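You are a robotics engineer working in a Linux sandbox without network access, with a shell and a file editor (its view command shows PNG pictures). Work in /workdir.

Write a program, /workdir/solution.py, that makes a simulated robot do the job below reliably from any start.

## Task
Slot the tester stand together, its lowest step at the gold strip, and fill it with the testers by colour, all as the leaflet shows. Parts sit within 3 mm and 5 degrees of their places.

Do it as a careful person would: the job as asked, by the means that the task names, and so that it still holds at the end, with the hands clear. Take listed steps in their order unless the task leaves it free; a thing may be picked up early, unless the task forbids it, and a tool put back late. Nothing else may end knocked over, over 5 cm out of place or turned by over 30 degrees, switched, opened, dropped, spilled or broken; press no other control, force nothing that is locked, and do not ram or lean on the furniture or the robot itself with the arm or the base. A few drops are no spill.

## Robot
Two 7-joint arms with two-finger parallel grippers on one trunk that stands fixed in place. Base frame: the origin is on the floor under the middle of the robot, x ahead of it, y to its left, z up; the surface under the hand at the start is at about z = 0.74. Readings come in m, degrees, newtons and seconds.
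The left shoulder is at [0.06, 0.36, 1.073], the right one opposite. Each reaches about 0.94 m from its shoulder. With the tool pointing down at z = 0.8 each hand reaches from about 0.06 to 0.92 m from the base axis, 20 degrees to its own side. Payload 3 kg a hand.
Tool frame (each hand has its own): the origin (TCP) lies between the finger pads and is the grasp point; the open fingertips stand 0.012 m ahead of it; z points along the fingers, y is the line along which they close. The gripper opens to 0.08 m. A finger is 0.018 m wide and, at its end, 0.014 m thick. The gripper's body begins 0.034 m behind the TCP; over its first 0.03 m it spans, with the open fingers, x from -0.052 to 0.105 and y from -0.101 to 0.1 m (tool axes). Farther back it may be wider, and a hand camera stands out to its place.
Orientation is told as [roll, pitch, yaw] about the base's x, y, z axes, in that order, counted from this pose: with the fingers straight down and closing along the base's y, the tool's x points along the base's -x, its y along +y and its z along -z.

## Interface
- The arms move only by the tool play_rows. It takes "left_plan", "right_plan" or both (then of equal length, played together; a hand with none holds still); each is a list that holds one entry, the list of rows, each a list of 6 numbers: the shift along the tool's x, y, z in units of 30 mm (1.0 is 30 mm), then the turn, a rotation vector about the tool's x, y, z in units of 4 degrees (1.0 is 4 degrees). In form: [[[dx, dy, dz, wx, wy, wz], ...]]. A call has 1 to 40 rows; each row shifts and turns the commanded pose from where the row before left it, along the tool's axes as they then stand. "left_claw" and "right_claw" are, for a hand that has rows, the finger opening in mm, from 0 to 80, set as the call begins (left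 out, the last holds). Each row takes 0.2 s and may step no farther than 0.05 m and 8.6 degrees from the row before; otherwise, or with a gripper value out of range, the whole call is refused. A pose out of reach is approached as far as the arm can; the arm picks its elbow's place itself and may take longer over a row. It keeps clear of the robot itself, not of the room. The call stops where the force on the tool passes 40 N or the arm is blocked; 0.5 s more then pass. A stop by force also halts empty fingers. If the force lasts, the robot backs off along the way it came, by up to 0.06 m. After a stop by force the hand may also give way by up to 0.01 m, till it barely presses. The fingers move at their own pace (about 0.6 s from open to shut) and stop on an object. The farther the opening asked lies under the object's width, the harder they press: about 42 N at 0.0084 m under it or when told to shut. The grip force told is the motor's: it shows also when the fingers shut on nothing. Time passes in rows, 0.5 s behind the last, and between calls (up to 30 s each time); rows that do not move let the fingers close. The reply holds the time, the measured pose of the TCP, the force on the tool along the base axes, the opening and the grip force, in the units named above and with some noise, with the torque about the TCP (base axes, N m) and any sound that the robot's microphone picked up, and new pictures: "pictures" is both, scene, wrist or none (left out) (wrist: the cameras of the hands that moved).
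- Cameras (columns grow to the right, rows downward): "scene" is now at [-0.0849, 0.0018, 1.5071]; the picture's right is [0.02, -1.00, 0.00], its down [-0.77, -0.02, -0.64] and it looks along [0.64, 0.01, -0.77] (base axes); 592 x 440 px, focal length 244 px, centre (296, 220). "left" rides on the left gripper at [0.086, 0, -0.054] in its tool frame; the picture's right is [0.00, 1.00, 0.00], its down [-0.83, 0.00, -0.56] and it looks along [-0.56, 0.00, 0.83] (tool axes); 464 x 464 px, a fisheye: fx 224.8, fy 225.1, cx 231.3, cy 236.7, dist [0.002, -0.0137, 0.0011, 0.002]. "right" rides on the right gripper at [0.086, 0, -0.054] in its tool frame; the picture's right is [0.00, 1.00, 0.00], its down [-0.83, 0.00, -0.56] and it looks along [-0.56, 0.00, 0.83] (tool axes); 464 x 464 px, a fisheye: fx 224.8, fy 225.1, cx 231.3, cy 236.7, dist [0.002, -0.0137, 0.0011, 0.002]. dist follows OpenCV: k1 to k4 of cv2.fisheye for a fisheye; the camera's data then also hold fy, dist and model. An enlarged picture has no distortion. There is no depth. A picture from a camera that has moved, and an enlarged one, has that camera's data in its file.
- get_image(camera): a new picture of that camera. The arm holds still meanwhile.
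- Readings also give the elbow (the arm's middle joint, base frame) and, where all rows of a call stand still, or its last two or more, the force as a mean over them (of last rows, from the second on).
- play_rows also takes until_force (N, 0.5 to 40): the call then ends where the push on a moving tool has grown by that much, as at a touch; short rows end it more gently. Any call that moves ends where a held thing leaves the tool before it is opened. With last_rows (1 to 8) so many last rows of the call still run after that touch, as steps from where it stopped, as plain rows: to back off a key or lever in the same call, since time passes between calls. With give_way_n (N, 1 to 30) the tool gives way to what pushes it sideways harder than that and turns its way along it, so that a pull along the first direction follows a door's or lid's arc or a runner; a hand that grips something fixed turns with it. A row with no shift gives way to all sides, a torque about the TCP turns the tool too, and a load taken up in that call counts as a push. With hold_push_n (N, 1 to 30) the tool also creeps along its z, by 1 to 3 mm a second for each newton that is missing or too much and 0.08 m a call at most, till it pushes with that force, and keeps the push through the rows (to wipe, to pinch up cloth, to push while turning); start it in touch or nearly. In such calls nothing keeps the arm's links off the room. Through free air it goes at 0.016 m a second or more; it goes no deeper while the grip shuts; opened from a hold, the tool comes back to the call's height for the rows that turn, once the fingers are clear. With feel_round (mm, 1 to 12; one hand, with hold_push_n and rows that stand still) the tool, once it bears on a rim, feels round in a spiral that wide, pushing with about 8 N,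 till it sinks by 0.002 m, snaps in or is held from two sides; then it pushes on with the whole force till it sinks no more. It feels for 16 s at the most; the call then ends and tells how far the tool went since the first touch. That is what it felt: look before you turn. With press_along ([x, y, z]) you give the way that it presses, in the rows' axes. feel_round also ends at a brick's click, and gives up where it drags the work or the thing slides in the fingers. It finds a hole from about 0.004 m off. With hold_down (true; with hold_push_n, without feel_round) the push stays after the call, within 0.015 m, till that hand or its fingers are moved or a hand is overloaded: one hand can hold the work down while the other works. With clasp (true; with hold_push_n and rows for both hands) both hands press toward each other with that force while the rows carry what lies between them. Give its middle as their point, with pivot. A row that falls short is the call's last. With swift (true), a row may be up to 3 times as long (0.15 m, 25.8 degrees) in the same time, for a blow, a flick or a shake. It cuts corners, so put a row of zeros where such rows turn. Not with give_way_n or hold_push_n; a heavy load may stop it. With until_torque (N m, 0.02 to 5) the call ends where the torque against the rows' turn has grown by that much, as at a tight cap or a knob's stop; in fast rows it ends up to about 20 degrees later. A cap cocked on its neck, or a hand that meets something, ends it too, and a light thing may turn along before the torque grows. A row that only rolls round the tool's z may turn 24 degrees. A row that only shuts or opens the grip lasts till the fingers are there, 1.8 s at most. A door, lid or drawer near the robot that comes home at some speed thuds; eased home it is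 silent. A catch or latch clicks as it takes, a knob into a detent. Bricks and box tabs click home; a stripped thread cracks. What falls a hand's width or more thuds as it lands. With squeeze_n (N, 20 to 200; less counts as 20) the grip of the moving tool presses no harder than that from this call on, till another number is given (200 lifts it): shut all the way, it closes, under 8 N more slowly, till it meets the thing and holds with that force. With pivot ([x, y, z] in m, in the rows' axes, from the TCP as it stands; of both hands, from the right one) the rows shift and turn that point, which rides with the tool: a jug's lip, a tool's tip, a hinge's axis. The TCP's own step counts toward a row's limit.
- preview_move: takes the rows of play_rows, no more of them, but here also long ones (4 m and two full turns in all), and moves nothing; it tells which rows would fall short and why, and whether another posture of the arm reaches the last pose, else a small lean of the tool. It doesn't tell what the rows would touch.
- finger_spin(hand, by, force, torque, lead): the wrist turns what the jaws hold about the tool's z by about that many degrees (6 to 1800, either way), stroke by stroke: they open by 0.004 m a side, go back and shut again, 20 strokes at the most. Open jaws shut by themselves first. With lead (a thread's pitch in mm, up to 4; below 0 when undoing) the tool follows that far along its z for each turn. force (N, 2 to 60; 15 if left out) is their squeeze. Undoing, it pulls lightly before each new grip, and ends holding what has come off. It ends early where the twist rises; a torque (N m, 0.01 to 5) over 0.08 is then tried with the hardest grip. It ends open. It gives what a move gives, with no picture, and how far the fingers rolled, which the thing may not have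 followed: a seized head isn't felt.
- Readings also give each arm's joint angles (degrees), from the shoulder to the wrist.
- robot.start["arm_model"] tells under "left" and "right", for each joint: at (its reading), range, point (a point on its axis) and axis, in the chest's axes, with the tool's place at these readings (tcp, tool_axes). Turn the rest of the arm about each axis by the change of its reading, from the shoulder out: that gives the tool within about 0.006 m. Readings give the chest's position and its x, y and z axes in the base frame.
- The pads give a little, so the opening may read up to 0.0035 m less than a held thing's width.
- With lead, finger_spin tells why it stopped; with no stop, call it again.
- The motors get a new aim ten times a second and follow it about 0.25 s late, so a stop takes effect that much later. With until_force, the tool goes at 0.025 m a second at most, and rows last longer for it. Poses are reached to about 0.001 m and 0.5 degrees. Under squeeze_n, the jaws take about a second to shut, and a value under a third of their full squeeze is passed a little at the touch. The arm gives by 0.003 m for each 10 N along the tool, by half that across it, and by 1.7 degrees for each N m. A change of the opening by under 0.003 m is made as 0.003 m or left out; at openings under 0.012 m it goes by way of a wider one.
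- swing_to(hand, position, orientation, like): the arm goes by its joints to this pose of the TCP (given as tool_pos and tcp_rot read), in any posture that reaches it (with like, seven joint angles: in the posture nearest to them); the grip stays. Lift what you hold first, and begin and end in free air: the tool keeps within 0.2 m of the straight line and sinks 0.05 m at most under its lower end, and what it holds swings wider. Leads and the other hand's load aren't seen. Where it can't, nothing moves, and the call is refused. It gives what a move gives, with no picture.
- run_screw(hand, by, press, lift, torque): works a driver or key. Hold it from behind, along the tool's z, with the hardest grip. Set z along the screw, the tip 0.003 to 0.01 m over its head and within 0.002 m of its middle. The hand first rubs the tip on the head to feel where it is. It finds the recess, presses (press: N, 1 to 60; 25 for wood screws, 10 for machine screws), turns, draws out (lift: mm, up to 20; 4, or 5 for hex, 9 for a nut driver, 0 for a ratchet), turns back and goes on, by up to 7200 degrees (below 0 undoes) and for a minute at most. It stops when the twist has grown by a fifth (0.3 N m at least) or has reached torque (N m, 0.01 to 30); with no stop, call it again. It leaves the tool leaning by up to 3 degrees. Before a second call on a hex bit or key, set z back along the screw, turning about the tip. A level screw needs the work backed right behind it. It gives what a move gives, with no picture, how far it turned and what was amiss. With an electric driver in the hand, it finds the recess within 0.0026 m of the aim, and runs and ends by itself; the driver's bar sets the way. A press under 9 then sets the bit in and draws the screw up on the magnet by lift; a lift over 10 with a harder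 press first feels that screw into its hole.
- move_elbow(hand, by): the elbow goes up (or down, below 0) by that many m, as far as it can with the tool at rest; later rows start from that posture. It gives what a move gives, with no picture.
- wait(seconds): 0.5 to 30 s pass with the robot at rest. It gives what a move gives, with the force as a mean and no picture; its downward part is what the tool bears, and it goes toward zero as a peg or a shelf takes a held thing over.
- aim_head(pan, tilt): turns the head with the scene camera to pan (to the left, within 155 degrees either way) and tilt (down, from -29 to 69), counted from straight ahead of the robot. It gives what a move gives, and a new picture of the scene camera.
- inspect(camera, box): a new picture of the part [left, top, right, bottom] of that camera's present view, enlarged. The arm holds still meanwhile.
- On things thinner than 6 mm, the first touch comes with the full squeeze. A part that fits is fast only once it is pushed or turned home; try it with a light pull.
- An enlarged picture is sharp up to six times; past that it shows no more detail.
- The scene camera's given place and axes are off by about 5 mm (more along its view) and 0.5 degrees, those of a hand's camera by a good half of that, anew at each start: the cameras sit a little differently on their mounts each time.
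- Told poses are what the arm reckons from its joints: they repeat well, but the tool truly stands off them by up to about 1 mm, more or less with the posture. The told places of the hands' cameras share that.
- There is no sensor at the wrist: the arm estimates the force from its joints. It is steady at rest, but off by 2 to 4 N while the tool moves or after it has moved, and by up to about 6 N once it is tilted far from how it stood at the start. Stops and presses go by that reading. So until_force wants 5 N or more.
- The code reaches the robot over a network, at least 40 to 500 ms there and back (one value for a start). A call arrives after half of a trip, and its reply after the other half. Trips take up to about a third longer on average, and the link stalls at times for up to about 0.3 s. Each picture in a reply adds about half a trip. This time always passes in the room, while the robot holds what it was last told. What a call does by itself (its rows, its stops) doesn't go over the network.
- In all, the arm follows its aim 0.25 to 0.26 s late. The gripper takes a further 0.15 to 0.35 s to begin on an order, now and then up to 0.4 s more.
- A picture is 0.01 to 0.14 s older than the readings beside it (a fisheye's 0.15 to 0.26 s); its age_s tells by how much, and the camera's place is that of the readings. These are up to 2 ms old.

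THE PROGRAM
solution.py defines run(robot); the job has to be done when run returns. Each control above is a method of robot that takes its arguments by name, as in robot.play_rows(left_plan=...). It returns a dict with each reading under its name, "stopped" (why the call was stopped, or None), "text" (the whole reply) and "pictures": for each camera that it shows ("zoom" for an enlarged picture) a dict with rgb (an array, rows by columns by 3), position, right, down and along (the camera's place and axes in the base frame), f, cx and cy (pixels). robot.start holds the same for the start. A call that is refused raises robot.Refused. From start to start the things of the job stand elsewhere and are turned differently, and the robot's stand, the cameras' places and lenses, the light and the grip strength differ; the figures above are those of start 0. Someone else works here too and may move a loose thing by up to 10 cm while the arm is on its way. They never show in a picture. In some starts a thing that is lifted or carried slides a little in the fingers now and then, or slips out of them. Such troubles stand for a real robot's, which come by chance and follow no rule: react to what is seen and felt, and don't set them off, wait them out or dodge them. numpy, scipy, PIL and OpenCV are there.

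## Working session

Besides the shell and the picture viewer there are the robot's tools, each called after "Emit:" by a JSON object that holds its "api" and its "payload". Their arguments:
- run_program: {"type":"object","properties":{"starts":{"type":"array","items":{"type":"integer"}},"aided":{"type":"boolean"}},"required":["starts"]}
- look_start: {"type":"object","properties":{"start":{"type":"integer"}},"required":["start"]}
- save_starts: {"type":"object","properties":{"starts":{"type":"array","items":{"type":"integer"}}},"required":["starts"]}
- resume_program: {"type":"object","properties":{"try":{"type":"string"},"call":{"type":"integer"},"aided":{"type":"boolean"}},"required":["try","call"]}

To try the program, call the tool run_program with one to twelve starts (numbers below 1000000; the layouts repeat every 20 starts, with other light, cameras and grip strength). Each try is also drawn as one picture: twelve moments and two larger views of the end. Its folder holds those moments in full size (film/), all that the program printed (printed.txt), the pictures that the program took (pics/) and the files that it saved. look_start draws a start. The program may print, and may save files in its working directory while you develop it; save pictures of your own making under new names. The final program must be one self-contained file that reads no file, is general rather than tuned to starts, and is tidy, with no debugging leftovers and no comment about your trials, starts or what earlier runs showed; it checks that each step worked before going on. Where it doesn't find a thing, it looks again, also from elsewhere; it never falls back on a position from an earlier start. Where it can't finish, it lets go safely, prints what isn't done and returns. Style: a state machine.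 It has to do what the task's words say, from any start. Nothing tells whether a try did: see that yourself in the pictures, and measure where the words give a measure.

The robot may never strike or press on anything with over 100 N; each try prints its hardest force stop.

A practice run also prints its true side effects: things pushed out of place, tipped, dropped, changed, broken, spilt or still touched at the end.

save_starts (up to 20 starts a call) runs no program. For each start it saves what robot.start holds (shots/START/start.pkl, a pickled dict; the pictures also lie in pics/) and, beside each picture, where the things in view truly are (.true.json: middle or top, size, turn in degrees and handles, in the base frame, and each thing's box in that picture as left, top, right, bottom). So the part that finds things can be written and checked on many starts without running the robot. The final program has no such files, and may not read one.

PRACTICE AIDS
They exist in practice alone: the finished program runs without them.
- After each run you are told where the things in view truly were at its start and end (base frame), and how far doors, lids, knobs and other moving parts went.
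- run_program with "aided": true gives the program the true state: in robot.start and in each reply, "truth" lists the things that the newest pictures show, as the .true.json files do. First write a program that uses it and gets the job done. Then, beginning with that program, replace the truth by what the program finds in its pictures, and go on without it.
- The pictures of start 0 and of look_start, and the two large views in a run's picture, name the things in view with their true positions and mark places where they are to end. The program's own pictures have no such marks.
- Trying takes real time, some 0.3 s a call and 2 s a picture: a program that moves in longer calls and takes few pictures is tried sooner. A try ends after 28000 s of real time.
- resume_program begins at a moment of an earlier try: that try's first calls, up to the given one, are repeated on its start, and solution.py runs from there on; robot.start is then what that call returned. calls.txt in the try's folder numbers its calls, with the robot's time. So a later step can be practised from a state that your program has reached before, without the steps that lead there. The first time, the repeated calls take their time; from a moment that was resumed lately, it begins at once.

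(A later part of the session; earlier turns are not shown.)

```bash
cd /workdir; cut -c1-230 runs/011_start42/log.txt
```

```text
  0.0 #0 STATE survey
  2.0 #1     swing l 0  [ 360.   600.4 1130.1] [ 0.   0.  -0.1] F [ 0.2 -3.5 -0.2] gap 80.1  
  4.3 #2     swing r 0  [ 359.8 -600.2 1130.3] [ 0.1  0.1 -0.1] F [ 0.6  0.5 -1.3] gap 80.1  
  5.4 #5    find plinth True [ 588.     7.7  766.  -102.1] 
  5.4 #5    find rack True [ 586.2 -262.2  760.     1.7] 
  5.4 #5    find leaflet True [776.7 297.7 740.   -5.4] 
 11.5 #6     swing l 0  [612.4   9.7 935.7] [0.1 9.9 6.1] F [ 0.7 -2.  -1.4] gap 80.1  
 12.4 #7     play_ l 2  [612.5  10.7 935.6] [0.1 9.9 6.2] F [ 0.8 -1.5 -1.6] gap 80.1  left joints allow a turn about the tool's z of: [270.0, -90.0]
 12.4 #7    LOOK left 7
 14.9 #8     swing l 0  [595.1 -16.1 935.4] [  0.   10.1 -73.8] F [ 1.4 -0.3  1.5] gap 80.1  
 15.9 #9     play_ l 2  [595.3 -16.1 935.5] [  0.   10.  -73.6] F [ 1.4 -0.3  1.5] gap 80.1  left joints allow a turn about the tool's z of: [190.0, -180.0]
 15.9 #9    LOOK left 9
 18.4 #10     swing l 0  [565.9  -3.5 935.8] [   0.    10.2 -154. ] F [ 1.6 -1.5  0.4] gap 80.1  
 19.4 #11     play_ l 2  [566.   -3.5 935.7] [   0.    10.1 -153.9] F [ 1.7 -1.6  0.4] gap 80.1  left joints allow a turn about the tool's z of: [110.0, -270.0]
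 19.4 #11    LOOK left 11
 22.5 #12     swing l 0  [ 359.9  600.  1130.5] [0.  0.1 0. ] F [ 0.5 -1.7  0.5] gap 80.1  
 24.7 #13     swing r 0  [ 603.  -379.1 1079.7] [ 2.7  4.  -2.1] F [ 1.  -1.2 -0.8] gap 80.1  
 26.4 #14     swing r 0  [615.1  14.1 935.2] [-0.2 10.  -4.5] F [ 1.  -1.6 -0.6] gap 80.1  
 27.4 #15     play_ r 2  [615.   13.8 935.2] [ 0.1  9.9 -4.5] F [ 1.2 -2.1 -0.7] gap 80.1  right joints allow a turn about the tool's z of: [90.0, -270.0]
 27.4 #15    LOOK right 15
 29.9 #16     swing r 0  [597.   39.4 935.8] [ 0.  10.1 75.4] F [ 1.9 -2.1 -1.3] gap 80.1  
 30.8 #17     play_ r 2  [597.   39.4 935.8] [ 0.  10.1 75.3] F [ 1.9 -2.  -1.3] gap 80.1  right joints allow a turn about the tool's z of: [180.0, -190.0]
 30.8 #17    LOOK right 17
 33.4 #18     swing r 0  [568.1  25.2 935.6] [ -0.1   9.9 155.2] F [ 0.5  0.  -1.1] gap 80.1  
 34.4 #19     play_ r 2  [568.1  25.3 935.3] [ -0.1   9.9 155.1] F [ 0.5  0.  -1.1] gap 80.1  right joints allow a turn about the tool's z of: [270.0, -110.0]
 34.4 #19    LOOK right 19
 36.3 #20     swing r 0  [ 584.4 -373.7 1064.6] [-3.3  4.3 76.2] F [ 1.3 -0.5 -0.9] gap 80.1  
 38.9 #21     swing r 0  [ 360.8 -599.1 1130.4] [0. 0. 0.] F [ 0.5  0.2 -0.9] gap 80.1  
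 38.9 #21    find rack True [ 593.2 -257.2  760.     2.3] 
 38.9 #21    find leaflet True [767.7 307.5 740.   -4.8] 
 38.9 #21    find pot shelf True [588.2 322.2 740.   -1.4] 
 38.9 #21    find middle shelf True [520.5 406.3 740.    4.6] 
 38.9 #21    find top shelf True [588.9 222.9 740.    1.9] 
 38.9 #21    find pink spray True [409.3 -45.9 740.    0. ] 
 38.9 #21    find purple spray True [ 513.9 -438.   740.     0. ] 
 38.9 #21    find teal spray True [612.1 482.4 740.    0. ] 
 38.9 #21    find black spray True [420.9 286.  740.    0. ] 
 38.9 #21    find brown dropper True [412.3 209.8 740.    0. ] 
 38.9 #21    find red dropper True [ 641.5 -396.3  740.     0. ] 
 38.9 #21    find orange dropper True [ 345.8 -117.8  740.     0. ] 
 38.9 #21    find blue dropper True [ 412.3 -122.3  740.     0. ] 
 38.9 #21    find white pot True [ 431.9 -408.8  740.     0. ] 
 38.9 #21    find yellow pot True [339.  242.7 740.    0. ] 
 38.9 #21    find green pot True [ 371.9 -210.6  740.     0. ] 
 38.9 #21 corr [array([-0. , -0. , -0.9,  0.2,  0.1,  0.1]), array([ 1. ,  0.7,  2. , -0.2,  0.2,  0.1])] [-3.4  3.  -6.7  0.4 -0.2 -0.4] plinth [ 591.7   15.7  766.  -101.4]
 38.9 #21 STATE choose
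 38.9 #21 STATE take left cheek right turn 0 grip [0] seating True
 48.8 #22     swing r 0  [ 613.9 -181.5  885.6] [  0.1 -20.1   2.1] F [ 0.   0.2 -0.1] gap 80.1  
 51.3 #23     play_ r 3 {'right_claw': 26.0} [ 613.9 -181.6  884.5] [  0.  -20.1   2.1] F [ 0.   0.5 -0.3] gap 26.4  right joints allow a turn about the tool's z of: [150.0, -270.0]
 51.3 #23    LOOK right 23
 51.3 #23       fit group19 pr 5.0 d [-0.3  1.8 -0.  -0.   0.  -0.1] q 0.83 664
 51.3 #23       fit group1 pr 5.0 d [-0.4 -2.  -0.  -0.  -0.   0. ] q 0.84 332
 52.7 #24     play_ r 2  [ 614.  -179.3  872.4] [  0.1 -20.1   2.1] F [ 0.2 -0.4 -1.8] gap 26.4  right joints allow a turn about the tool's z of: [150.0, -280.0]
 54.7 #25     play_ r 1 {'until_force': 10} [ 614.3 -179.8  836.1] [  0.  -20.1   2.1] F [ 1.2 -0.5  0. ] gap 26.4  right joints allow a turn about the tool's z of: [150.0, -280.0]
 55.9 #26     play_ r 1 {'right_claw': 0.0} [ 614.3 -179.9  836.1] [  0.  -20.1   2.1] F [ 1.3 -0.4  0. ] gap 8.8  right joints allow a turn about the tool's z of: [150.0, -280.0]
 57.0 #27     play_ r 3  [ 614.2 -179.8  860.8] [  0.  -20.    2.1] F [ 1.1  0.1 -3.9] gap 8.8  right joints allow a turn about the tool's z of: [150.0, -280.0]
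 57.0 #27 STATE put left cheek right turn 0 grip [0] seating True
 58.1 #28     play_ r 2  [ 614.3 -179.6  909.3] [  0. -20.   2.] F [ 0.2 -0.2 -2.6] gap 8.8  right joints allow a turn about the tool's z of: [140.0, -270.0]
 60.3 #29     swing r 0  [639.9 116.7 910.2] [ -0.2 -19.9 -11.2] F [ 1.2  0.6 -1.7] gap 8.8  
 61.3 #30     play_ r 2  [639.9 116.5 910.2] [ -0.2 -19.9 -11.2] F [ 1.2  0.6 -1.9] gap 8.8  right joints allow a turn about the tool's z of: [80.0, -290.0]
 61.3 #30    LOOK right 30
 61.3 #30       fit CHEEK pr 1 d [ 0.1  0.6 -0.4  0.2 -0.1  0.1] q 0.86 119
 61.3 #30       fit CHEEK pr 5 d [ 0.2  0.6 -0.7  0.2 -0.3  0.2] q 0.86 119
 61.3 #30       fit group1 pr 5.0 d [-0.1  0.9  0.   0.  -0.  -0.1] q 0.99 220
 61.3 #30       fit group1 pr 0.8 d [-0.1 -0.3  0.3  0.  -0.   0. ] q 0.99 220
 63.2 #31     play_ r 5  [641.  116.  869.4] [  0.3 -20.2 -11.5] F [ 0.7 -1.6 -0.5] gap 8.8  right joints allow a turn about the tool's z of: [80.0, -290.0]
 63.2 #31    LOOK right 31
 63.2 #31       fit CHEEK pr 1 d [-0.2 -0.2 -0.7 -0.   0.  -0.1] q 0.88 117
 63.2 #31       fit CHEEK pr 5 d [-0.1 -0.2 -0.9 -0.  -0.2 -0.1] q 0.89 117
 63.2 #31       fit group1 pr 5.0 d [-0.2  1.1  0.   0.  -0.  -0. ] q 0.98 191
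 63.2 #31       fit group1 pr 0.8 d [ 0.  -0.6  0.5  0.  -0.   0.1] q 0.98 190
 63.2 #31    home [641.7 116.  841.5]
 64.4 #32     play_ r 2  [641.8 116.2 861.9] [  0.3 -20.2 -11.5] F [ 0.7 -1.1 -0.3] gap 8.8  right joints allow a turn about the tool's z of: [80.0, -290.0]
 65.8 #33     play_ r 1 {'until_force': 8} [641.7 116.4 854.9] [  0.2 -20.2 -11.4] F [ 0.8 -0.2 -0.1] gap 8.8 stopped in row 1 (right hand): the force on the tool changed by as much as was asked; the commanded pose now lies on the
 69.2 #34     play_ r 3 {'hold_push_n': 12, 'feel_round': 3} [641.5 116.5 842.2] [ -0.1 -20.2 -11.5] F [ 1.6 -0.8 -0.3] gap 8.8 stopped in row 3 (right hand): it sank and bears again, or is held from two sides; the commanded pose 
 69.2 #34    SLIDE left cheek True end-home [-0.2  0.5  0.7]
 70.2 #35     play_ r 1 {'right_claw': 26.0} [641.5 116.5 842.1] [ -0.1 -20.2 -11.5] F [ 1.4 -0.6 -1.1] gap 25.7  right joints allow a turn about the tool's z of: [80.0, -300.0]
 70.2 #35 STATE check left cheek right turn 0 grip [0] seating True
 71.8 #36     play_ r 5  [641.7 116.6 897.1] [ -0.1 -20.2 -11.5] F [ 1.5  1.5 -1.6] gap 25.7  right joints allow a turn about the tool's z of: [80.0, -290.0]
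 71.8 #36    LOOK right 36
 71.8 #36       fit group9 pr 5.0 d [ 0.1 -0.5  0.   0.  -0.  -0. ] q 0.89 428
 71.8 #36       fit CHEEK pr 2 d [-0.1 -0.2  0.8 -0.2 -0.3 -0.1] q 0.86 203
 71.8 #36 STATE choose
 71.8 #36 STATE take right cheek right turn 0 grip [0] seating True
 73.0 #37     play_ r 1  [641.2 115.9 933. ] [ -0.1 -20.2 -11.4] F [ 0.9  1.4 -2.2] gap 25.7  right joints allow a turn about the tool's z of: [80.0, -290.0]
 75.3 #38     swing r 0  [ 615.5 -229.6  933.8] [  0.1 -19.9   1.9] F [ 0.6 -0.1 -1.8] gap 25.7  
 76.7 #39     play_ r 4 {'right_claw': 26.0} [ 616.  -229.5  884.8] [  0.1 -19.9   1.9] F [-0.5  1.2 -1.7] gap 25.7  right joints allow a turn about the tool's z of: [150.0, -270.0]
 76.7 #39    LOOK right 39
 76.7 #39       fit group11 pr 5.0 d [ 0.2 -0.2  0.  -0.   0.   0. ] q 0.88 524
 76.7 #39       fit DROPPER pr 5.0 d [ 0.3  1.8 -0.  -0.  -0.   0. ] q 0.69 16
 77.9 #40     play_ r 2  [ 616.1 -229.4  872.4] [  0.  -19.9   1.9] F [ 0.5  1.2 -1.1] gap 25.7  right joints allow a turn about the tool's z of: [150.0, -270.0]
 79.9 #41     play_ r 1 {'until_force': 10} [ 615.7 -229.8  835.9] [  0.1 -19.9   1.9] F [1.4 1.1 1.4] gap 25.7  right joints allow a turn about the tool's z of: [160.0, -270.0]
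 81.1 #42     play_ r 1 {'right_claw': 0.0} [ 615.7 -229.9  835.8] [  0.  -19.9   2.4] F [1.3 1.2 1.4] gap 8.8  right joints allow a turn about the tool's z of: [160.0, -270.0]
 82.3 #43     play_ r 3  [ 616.1 -229.7  861. ] [  0.  -19.8   2.4] F [ 1.2  0.2 -2.3] gap 8.8  right joints allow a turn about the tool's z of: [150.0, -270.0]
 82.3 #43 STATE put right cheek right turn 0 grip [0] seating True
 83.4 #44     play_ r 2  [ 616.  -229.8  909.8] [  0.  -19.8   2.4] F [ 0.5  0.1 -2.3] gap 8.8  right joints allow a turn about the tool's z of: [150.0, -270.0]
 85.1 #45     swing r 0  [598.1 -95.3 910.3] [  0.1 -20.1 -11. ] F [ 0.1 -0.4 -2.5] gap 8.8  
 86.0 #46     play_ r 2  [598.  -95.2 909.8] [  0.1 -20.1 -11.5] F [ 0.3 -0.5 -2.6] gap 8.8  right joints allow a turn about the tool's z of: [120.0, -290.0]
 86.0 #46    LOOK right 46
 86.0 #46       fit CHEEK pr 1 d [-0.   0.2 -0.5  0.1  0.1 -0.1] q 0.91 117
 86.0 #46       fit CHEEK pr 5 d [-0.   0.2 -0.6  0.1  0.1 -0.1] q 0.91 117
 86.0 #46       fit group9 pr 5.0 d [-0.2 -0.   0.  -0.   0.   0.1] q 0.80 300
 86.0 #46       fit group1 pr 0.8 d [ 0.  -0.1  0.  -0.  -0.   0. ] q 0.98 144
 87.9 #47     play_ r 5  [597.5 -95.2 869.4] [  0.1 -20.1 -11.5] F [ 0.6  0.  -0.1] gap 8.8  right joints allow a turn about the tool's z of: [120.0, -300.0]
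 87.9 #47    LOOK right 47
 87.9 #47       fit CHEEK pr 1 d [ 0.2  0.3  0.1  0.  -0.   0. ] q 0.87 119
 87.9 #47       fit CHEEK pr 5 d [0.2 0.3 0.1 0.  0.  0. ] q 0.87 119
 87.9 #47       fit group9 pr 5.0 d [-0.2 -0.4  0.  -0.   0.  -0. ] q 0.88 216
 87.9 #47       fit group1 pr 0.8 d [-0.  -0.1  0.1  0.  -0.   0. ] q 0.98 136
 87.9 #47    home [597.6 -95.7 841.5]
 89.2 #48     play_ r 2  [597.4 -95.2 861.5] [  0.1 -20.  -11.5] F [-0.3 -0.1 -0.8] gap 8.8  right joints allow a turn about the tool's z of: [120.0, -300.0]
 90.7 #49     play_ r 1 {'until_force': 8} [598.  -95.4 841.9] [  0.  -20.1 -11.5] F [ 0.5 -1.   3.6] gap 8.8  right joints allow a turn about the tool's z of: [120.0, -300.0]
 90.7 #49    SLIDE right cheek True end-home [0.4 0.3 0.4]
 92.2 #50     play_ r 1 {'right_claw': 26.0} [597.9 -95.2 841.9] [  0.  -20.1 -11.4] F [-0.2  0.3 -0.5] gap 25.7  right joints allow a turn about the tool's z of: [120.0, -300.0]
 92.2 #50 STATE check right cheek right turn 0 grip [0] seating True
 93.8 #51     play_ r 5  [597.7 -95.3 894.5] [  0.  -20.1 -11.4] F [ 1.  -1.3 -2.4] gap 25.7  right joints allow a turn about the tool's z of: [120.0, -290.0]
 93.8 #51    LOOK right 51
 93.8 #51       fit group17 pr 5.0 d [-0.2  0.3 -0.  -0.  -0.   0. ] q 0.83 463
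 93.8 #51       fit CHEEK pr 2 d [ 0.1 -0.1  0.3 -0.1 -0.1 -0.1] q 0.84 202
 93.8 #51 STATE finish right cheek right turn 0 grip [0] seating True
 95.0 #52     play_ r 1  [597.4 -96.  918.4] [  0.  -20.  -11.4] F [ 0.7  0.  -2.4] gap 25.7  right joints allow a turn about the tool's z of: [120.0, -290.0]
 98.1 #53     swing r 0  [ 359.6 -599.3 1130.3] [ 0.   0.  -0.1] F [ 2.  -1.2 -1.8] gap 25.7  
```

```bash
cd /workdir && wc -l src/*.py dev/*.py && cat src/00_head.py src/10_shapes.py
```

```text
   81 src/00_head.py
  223 src/10_shapes.py
  209 src/20_vision.py
  120 src/25_finding.py
   85 src/30_kinematics.py
   97 src/40_arms.py
  145 src/50_world.py
  123 src/60_planning.py
  246 src/70_job.py
   23 dev/dbg.py
   32 dev/exp1.py
   47 dev/lib0.py
   78 dev/log.py
   18 dev/mont.py
   20 dev/ortho.py
    7 dev/stop1.py
    5 dev/truth.py
 1559 total
"""Slot the tester stand together and fill it with the testers, as its leaflet shows.

The job runs as a state machine (class Job). Things are found by their colours and then measured by
fitting their edges in the pictures; each one is measured again in the fingers and in its seat.
Lengths are in millimetres and angles in degrees; a pose is a 4 x 4 matrix in the base frame.
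"""
from dataclasses import dataclass
from functools import cache, cached_property

import cv2
import numpy as np
from scipy.spatial.transform import Rotation

TABLE_Z = 740.0


# ---------------------------------------------------------------------------------------------------
# Poses
# ---------------------------------------------------------------------------------------------------

def frame(position=(0, 0, 0), axes=None):
    pose = np.eye(4)
    pose[:3, 3] = position
    if axes is not None:
        pose[:3, :3] = axes
    return pose


def shift(x=0.0, y=0.0, z=0.0):
    return frame((x, y, z))


def turn(x=0.0, y=0.0, z=0.0):
    """A turn by a rotation vector."""
    return frame(axes=Rotation.from_rotvec([x, y, z], degrees=True).as_matrix())


def nudge(change):
    """The pose for six numbers: a shift and a rotation vector."""
    return shift(*change[:3]) @ turn(*change[3:6])


def change_of(pose):
    """The six numbers of a pose; the reverse of nudge."""
    return np.r_[pose[:3, 3], Rotation.from_matrix(pose[:3, :3]).as_rotvec(degrees=True)]


def inverse(pose):
    return frame(-pose[:3, :3].T @ pose[:3, 3], pose[:3, :3].T)


def apply(pose, points):
    return np.asarray(points, float) @ pose[:3, :3].T + pose[:3, 3]


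def yaw_of(pose):
    """How far a pose is turned about the vertical, judged by its y axis."""
    return np.degrees(np.arctan2(-pose[0, 1], pose[1, 1]))


def tilt_of(pose):
    return np.degrees(np.arccos(np.clip(pose[2, 2], -1, 1)))


def unit(vectors):
    vectors = np.asarray(vectors, float)
    return vectors / np.maximum(np.linalg.norm(vectors, axis=-1, keepdims=True), 1e-9)


def grid(*axes):
    return np.stack(np.meshgrid(*axes, indexing="ij"), -1).reshape(-1, len(axes))


def circle(radius, count=24, centre=(0, 0)):
    angles = np.arange(count) * 2 * np.pi / count
    return np.c_[np.cos(angles), np.sin(angles)] * radius + centre


def rectangle(x0, x1, y0, y1):
    return np.array([(x0, y0), (x1, y0), (x1, y1), (x0, y1)], float)


# ---------------------------------------------------------------------------------------------------
# Shapes: edges for the cameras, solids for hiding and for keeping clear
# ---------------------------------------------------------------------------------------------------

@dataclass
class Solid:
    """A box, its upright edges rounded by radius (a cylinder where it has no width of its own)."""
    pose: np.ndarray
    half: np.ndarray
    radius: float = 0.0

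    def moved(self, pose):
        return Solid(pose @ self.pose, self.half, self.radius)

    @property
    def extent(self):
        return self.half + (self.radius, self.radius, 0)

    def distance(self, points):
        excess = np.abs((points - self.pose[:3, 3]) @ self.pose[:3, :3]) - self.half
        x, y, z = excess[..., 0], excess[..., 1], excess[..., 2]
        side = np.hypot(np.maximum(x, 0), np.maximum(y, 0)) + np.minimum(np.maximum(x, y), 0) - self.radius
        return np.hypot(np.maximum(side, 0), np.maximum(z, 0)) + np.minimum(np.maximum(side, z), 0)

    def hides(self, eye, points, grow=0.0):
        """Which of the points lie behind this solid as seen from eye."""
        start = (eye - self.pose[:3, 3]) @ self.pose[:3, :3]
        ray = (points - eye) @ self.pose[:3, :3]
        ray = np.where(np.abs(ray) < 1e-9, 1e-9, ray)
        near, far = (-self.extent - grow - start) / ray, (self.extent + grow - start) / ray
        enter, leave = np.minimum(near, far).max(-1), np.maximum(near, far).min(-1)
        return (enter < leave) & (enter < 1) & (leave > 0)

    def skin(self, step):
        """Points all over the surface."""
        points = grid(*[np.linspace(-e, e, int(np.ceil(2 * e / step)) + 1) for e in self.extent])
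        points = points[(np.abs(points) > self.extent - 1e-6).any(1)]
        if self.radius:
            points[:, :2] *= np.minimum(1, self.radius / np.maximum(np.hypot(*points[:, :2].T), 1e-6))[:, None]
        return apply(self.pose, points)


def box(x0, x1, y0, y1, z0, z1):
    low, high = np.array([x0, y0, z0], float), np.array([x1, y1, z1], float)
    return Solid(frame((low + high) / 2), np.abs(high - low) / 2)


def cylinder(radius, z0, z1):
    return Solid(shift(z=(z0 + z1) / 2), np.array([0, 0, abs(z1 - z0) / 2]), radius)


def moved(solids, pose):
    return [solid.moved(pose) for solid in solids]


def clearance(points, solids):
    """The least distance from each set of points (last axis but one) to the solids."""
    least = np.full(points.shape[:-2], 200.0)
    low, high = points.reshape(-1, 3).min(0), points.reshape(-1, 3).max(0)
    for solid in solids:
        reach = np.abs(solid.pose[:3, :3]) @ solid.extent + 60
        if (solid.pose[:3, 3] > low - reach).all() and (solid.pose[:3, 3] < high + reach).all():
            least = np.minimum(least, solid.distance(points).min(-1))
    return least


class Shape:
    """A flat-faced part. Each edge sample is a point, a tangent and the normals of its two faces."""

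    def __init__(self, solids=()):
        self.solids = list(solids)
        self.samples = np.zeros((0, 4, 3))

    def line(self, a, b, face, other_face, step=4.0, least=1):
        a, b = np.array(a, float), np.array(b, float)
        count = max(least, int(np.linalg.norm(b - a) / step))
        shares = (np.arange(count) + 1) / (count + 1) if least > 1 else (np.arange(count) + 0.5) / count
        rows = [(a + share * (b - a), unit(b - a), face, other_face) for share in shares]
        self.samples = np.concatenate([self.samples, np.array(rows, float)])

    def prism(self, outline, low, high, upright=False):
        """An anticlockwise outline in x, y drawn out along z, or (upright) one in x, z drawn out along y."""
        order = [0, 2, 1] if upright else [0, 1, 2]
        outline = np.array(outline, float)
        sides = np.roll(outline, -1, 0) - outline
        normals = np.c_[unit(sides[:, ::-1] * (1, -1)), np.zeros(len(sides))][:, order]
        axis = np.eye(3)[2][order]
        for i, (corner, side) in enumerate(zip(outline, sides)):
            ends = [np.r_[corner, level][order] for level in (low, high)]
            self.line(*ends, normals[i - 1], normals[i], step=3.0, least=4)
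            if np.hypot(*side) > 4:
                for end, face in zip(ends, (-axis, axis)):
                    self.line(end, end + np.r_[side, 0][order], normals[i], face)
        return self

    def rim(self, outline, z, up=1):
        """The outline of an opening or an inlay in a level face."""
        for a, b in zip(outline, np.roll(outline, -1, 0)):
            self.line((*a, z), (*b, z), (0, 0, up), (0, 0, up), step=3.0)
        return self

    def add(self, other, pose):
        samples = other.samples @ pose[:3, :3].T
        samples[:, 0] += pose[:3, 3]
        self.samples = np.concatenate([self.samples, samples])
        self.solids += moved(other.solids, pose)
        return self

    def edges(self, eye):
        """Points and tangents of the edges that show from eye."""
        points, tangents = self.samples[:, 0], self.samples[:, 1]
        facing = np.einsum("nk,nfk->nf", unit(eye - points), self.samples[:, 2:])
        grazing = (facing.min(1) > 0) & (facing.min(1) < 0.06)
        seen = (facing.max(1) > 0.01) & ~grazing
        for solid in self.solids:
            seen &= ~solid.hides(eye, points + 0.3 * self.samples[:, 2:].sum(1), grow=-0.1)
        return points[seen], tangents[seen]

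    @cached_property
    def skin(self):
        return np.concatenate([solid.skin(10) for solid in self.solids])


class Turned(Shape):
    """A round part: a stack of (radius, bottom, top) cylinders on the z axis."""

    def __init__(self, *stack):
        super().__init__(cylinder(*piece) for piece in stack)
        self.stack = stack

    def edges(self, eye):
        points, tangents = [], []
        bearing, span = np.arctan2(eye[1], eye[0]), np.hypot(*eye[:2])
        for index, (radius, bottom, top) in enumerate(self.stack):
            limb = np.arccos(min(1.0, radius / max(span, 1e-6)))
            for angle in (bearing - limb, bearing + limb) if limb > 0.2 else ():
                for z in np.arange(bottom + 2, top - 1, 2.0):
                    points.append((radius * np.cos(angle), radius * np.sin(angle), z))
                    tangents.append((0, 0, 1))
            ends = [(bottom, -1)] * (index == 0) + [(top, 1)] * (index == len(self.stack) - 1)
            for z, outward in ends:
                arc = np.pi if (eye[2] - z) * outward > 0 else limb
                for angle in bearing + np.linspace(-arc, arc, int(arc * radius) + 1):
                    points.append((radius * np.cos(angle), radius * np.sin(angle), z))
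                    tangents.append((-np.sin(angle), np.cos(angle), 0))
        points, tangents = np.array(points, float), np.array(tangents, float)
        along_ray = eye + (points - eye)[:, None] * np.linspace(0.5, 0.995, 60)[:, None]
        seen = clearance(along_ray, self.solids) > -0.5
        return points[seen], tangents[seen]


CHAMFER = 1.5
CHEEK_X = 108.3  # how far each cheek stands from the stand's middle
STEPS = ((-73, 20), (-15, 52), (43, 84))  # middle and height of the cheek's steps


def tab(middle, width, foot, height):
    """The outline of a chamfered tab, from right to left."""
    right, left, top, ease = middle + width / 2, middle - width / 2, foot + height, CHAMFER
    return [(right, foot), (right, top - ease), (right - ease, top), (left + ease, top), (left, top - ease), (left, foot)]


def notch(middle, width, mouth, depth):
    """The outline of a notch with a chamfered mouth, from right to left; it opens upward if depth > 0."""
    right, left, ease = middle + width / 2, middle - width / 2, np.sign(depth) * CHAMFER
    return [(right + CHAMFER, mouth), (right, mouth - ease), (right, mouth - depth),
            (left, mouth - depth), (left, mouth - ease), (left - CHAMFER, mouth)]


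def make_cheek():
    """x runs from the low front to the post at the back; z = 0 is the shoulder above the tenon."""
    outline = [(-102, 0), (-80, 0), (-80, -12.5), (-78.5, -14), (78.5, -14), (80, -12.5), (80, 0), (102, 0), (102, 135)]
    outline += notch(87, 7, 135, 22) + [(72, 135)]
    solids = [box(-80, 80, -4.5, 4.5, -14, 0), box(72, 102, -4.5, 4.5, 0, 135)]
    for middle, height in STEPS[::-1]:
        outline += [(middle + 29, height)] + (notch(5, 7, height, 20) if height == 52 else [])
        outline += tab(middle, 20, height, 12) + [(middle - 29, height)]
        solids += [box(middle - 29, middle + 29, -4.5, 4.5, 0, height),
                   box(middle - 10, middle + 10, -4.5, 4.5, height, height + 11)]
    return Shape(solids).prism(outline, -4.5, 4.5, upright=True)


def make_board(height, notch_depth):
    """The brace or the sign, standing on its notched edge."""
    outline = [(-125, 0)] + notch(-CHEEK_X, 10, 0, -notch_depth)[::-1] + notch(CHEEK_X, 10, 0, -notch_depth)[::-1]
    outline += [(125, 0), (125, height), (-125, height)]
    return Shape([box(-125, 125, -3, 3, 0, height)]).prism(outline, -3, 3, upright=True)


def make_shelf(pockets, radius):
    shape = Shape([box(-125, 125, -27, 27, 0, 12)]).prism(rectangle(-125, 125, -27, 27), 0, 12)
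    for x in (-CHEEK_X, CHEEK_X):
        hole = rectangle(x - 5, x + 5, -10.5, 10.5)
        shape.rim(hole, 12).rim(hole, 0, up=-1)
    for x in pockets:
        shape.rim(circle(radius, 32, (x, 0)), 12)
    return shape


def make_plinth():
    """z = 0 is the top; the gold strip runs along the front, at -y."""
    shape = Shape([box(-135, 135, -112, 112, -26, 0)]).prism(rectangle(-135, 135, -112, 112), -26, 0)
    for x in (-CHEEK_X, CHEEK_X):
        shape.rim(rectangle(x - 5, x + 5, -75.5, 85.5), 0)
    shape.rim(rectangle(-90, 90, -110, -100), 0)
    x, y, z = shape.samples[:, 0].T
    shape.samples = shape.samples[(y > -111) | (abs(x) > 94) | (z < -1)]  # the strip outshines the edge beside it
    return shape


BOTTLE_POCKETS, POT_POCKETS = (-75, -25, 25, 75), (-64.1, 0, 64.1)
PLINTH, CHEEK, BRACE, SIGN = make_plinth(), make_cheek(), make_board(40, 20), make_board(110, 14)
BOTTLE_SHELF, POT_SHELF = make_shelf(BOTTLE_POCKETS, 14.85), make_shelf(POT_POCKETS, 21)
SPRAY = Turned((13.9, 0, 53), (9.3, 57, 88))
DROPPER = Turned((13.9, 0, 53), (9.3, 57, 70), (5.6, 70, 88))
POT = Turned((19.5, 0, 28), (20, 28, 41))
RACK = Shape([box(-135, 135, -95, 95, -20, 0)]).prism(rectangle(-135, 135, -95, 95), -20, 0)
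RACK_SLOTS = ((CHEEK, shift(y=75)), (CHEEK, shift(y=25)), (BRACE, shift(0, -25, -14)), (SIGN, shift(0, -75, -14)))

LEAFLET_FACE = turn(y=30)
LEAFLET = Shape([box(0, 195, -212, 212, 0, 4)])
LEAFLET.add(Shape([box(0, 4, -212, 212, 0, 304)]).prism(rectangle(0, 4, -212, 212), 0, 304), LEAFLET_FACE)
```

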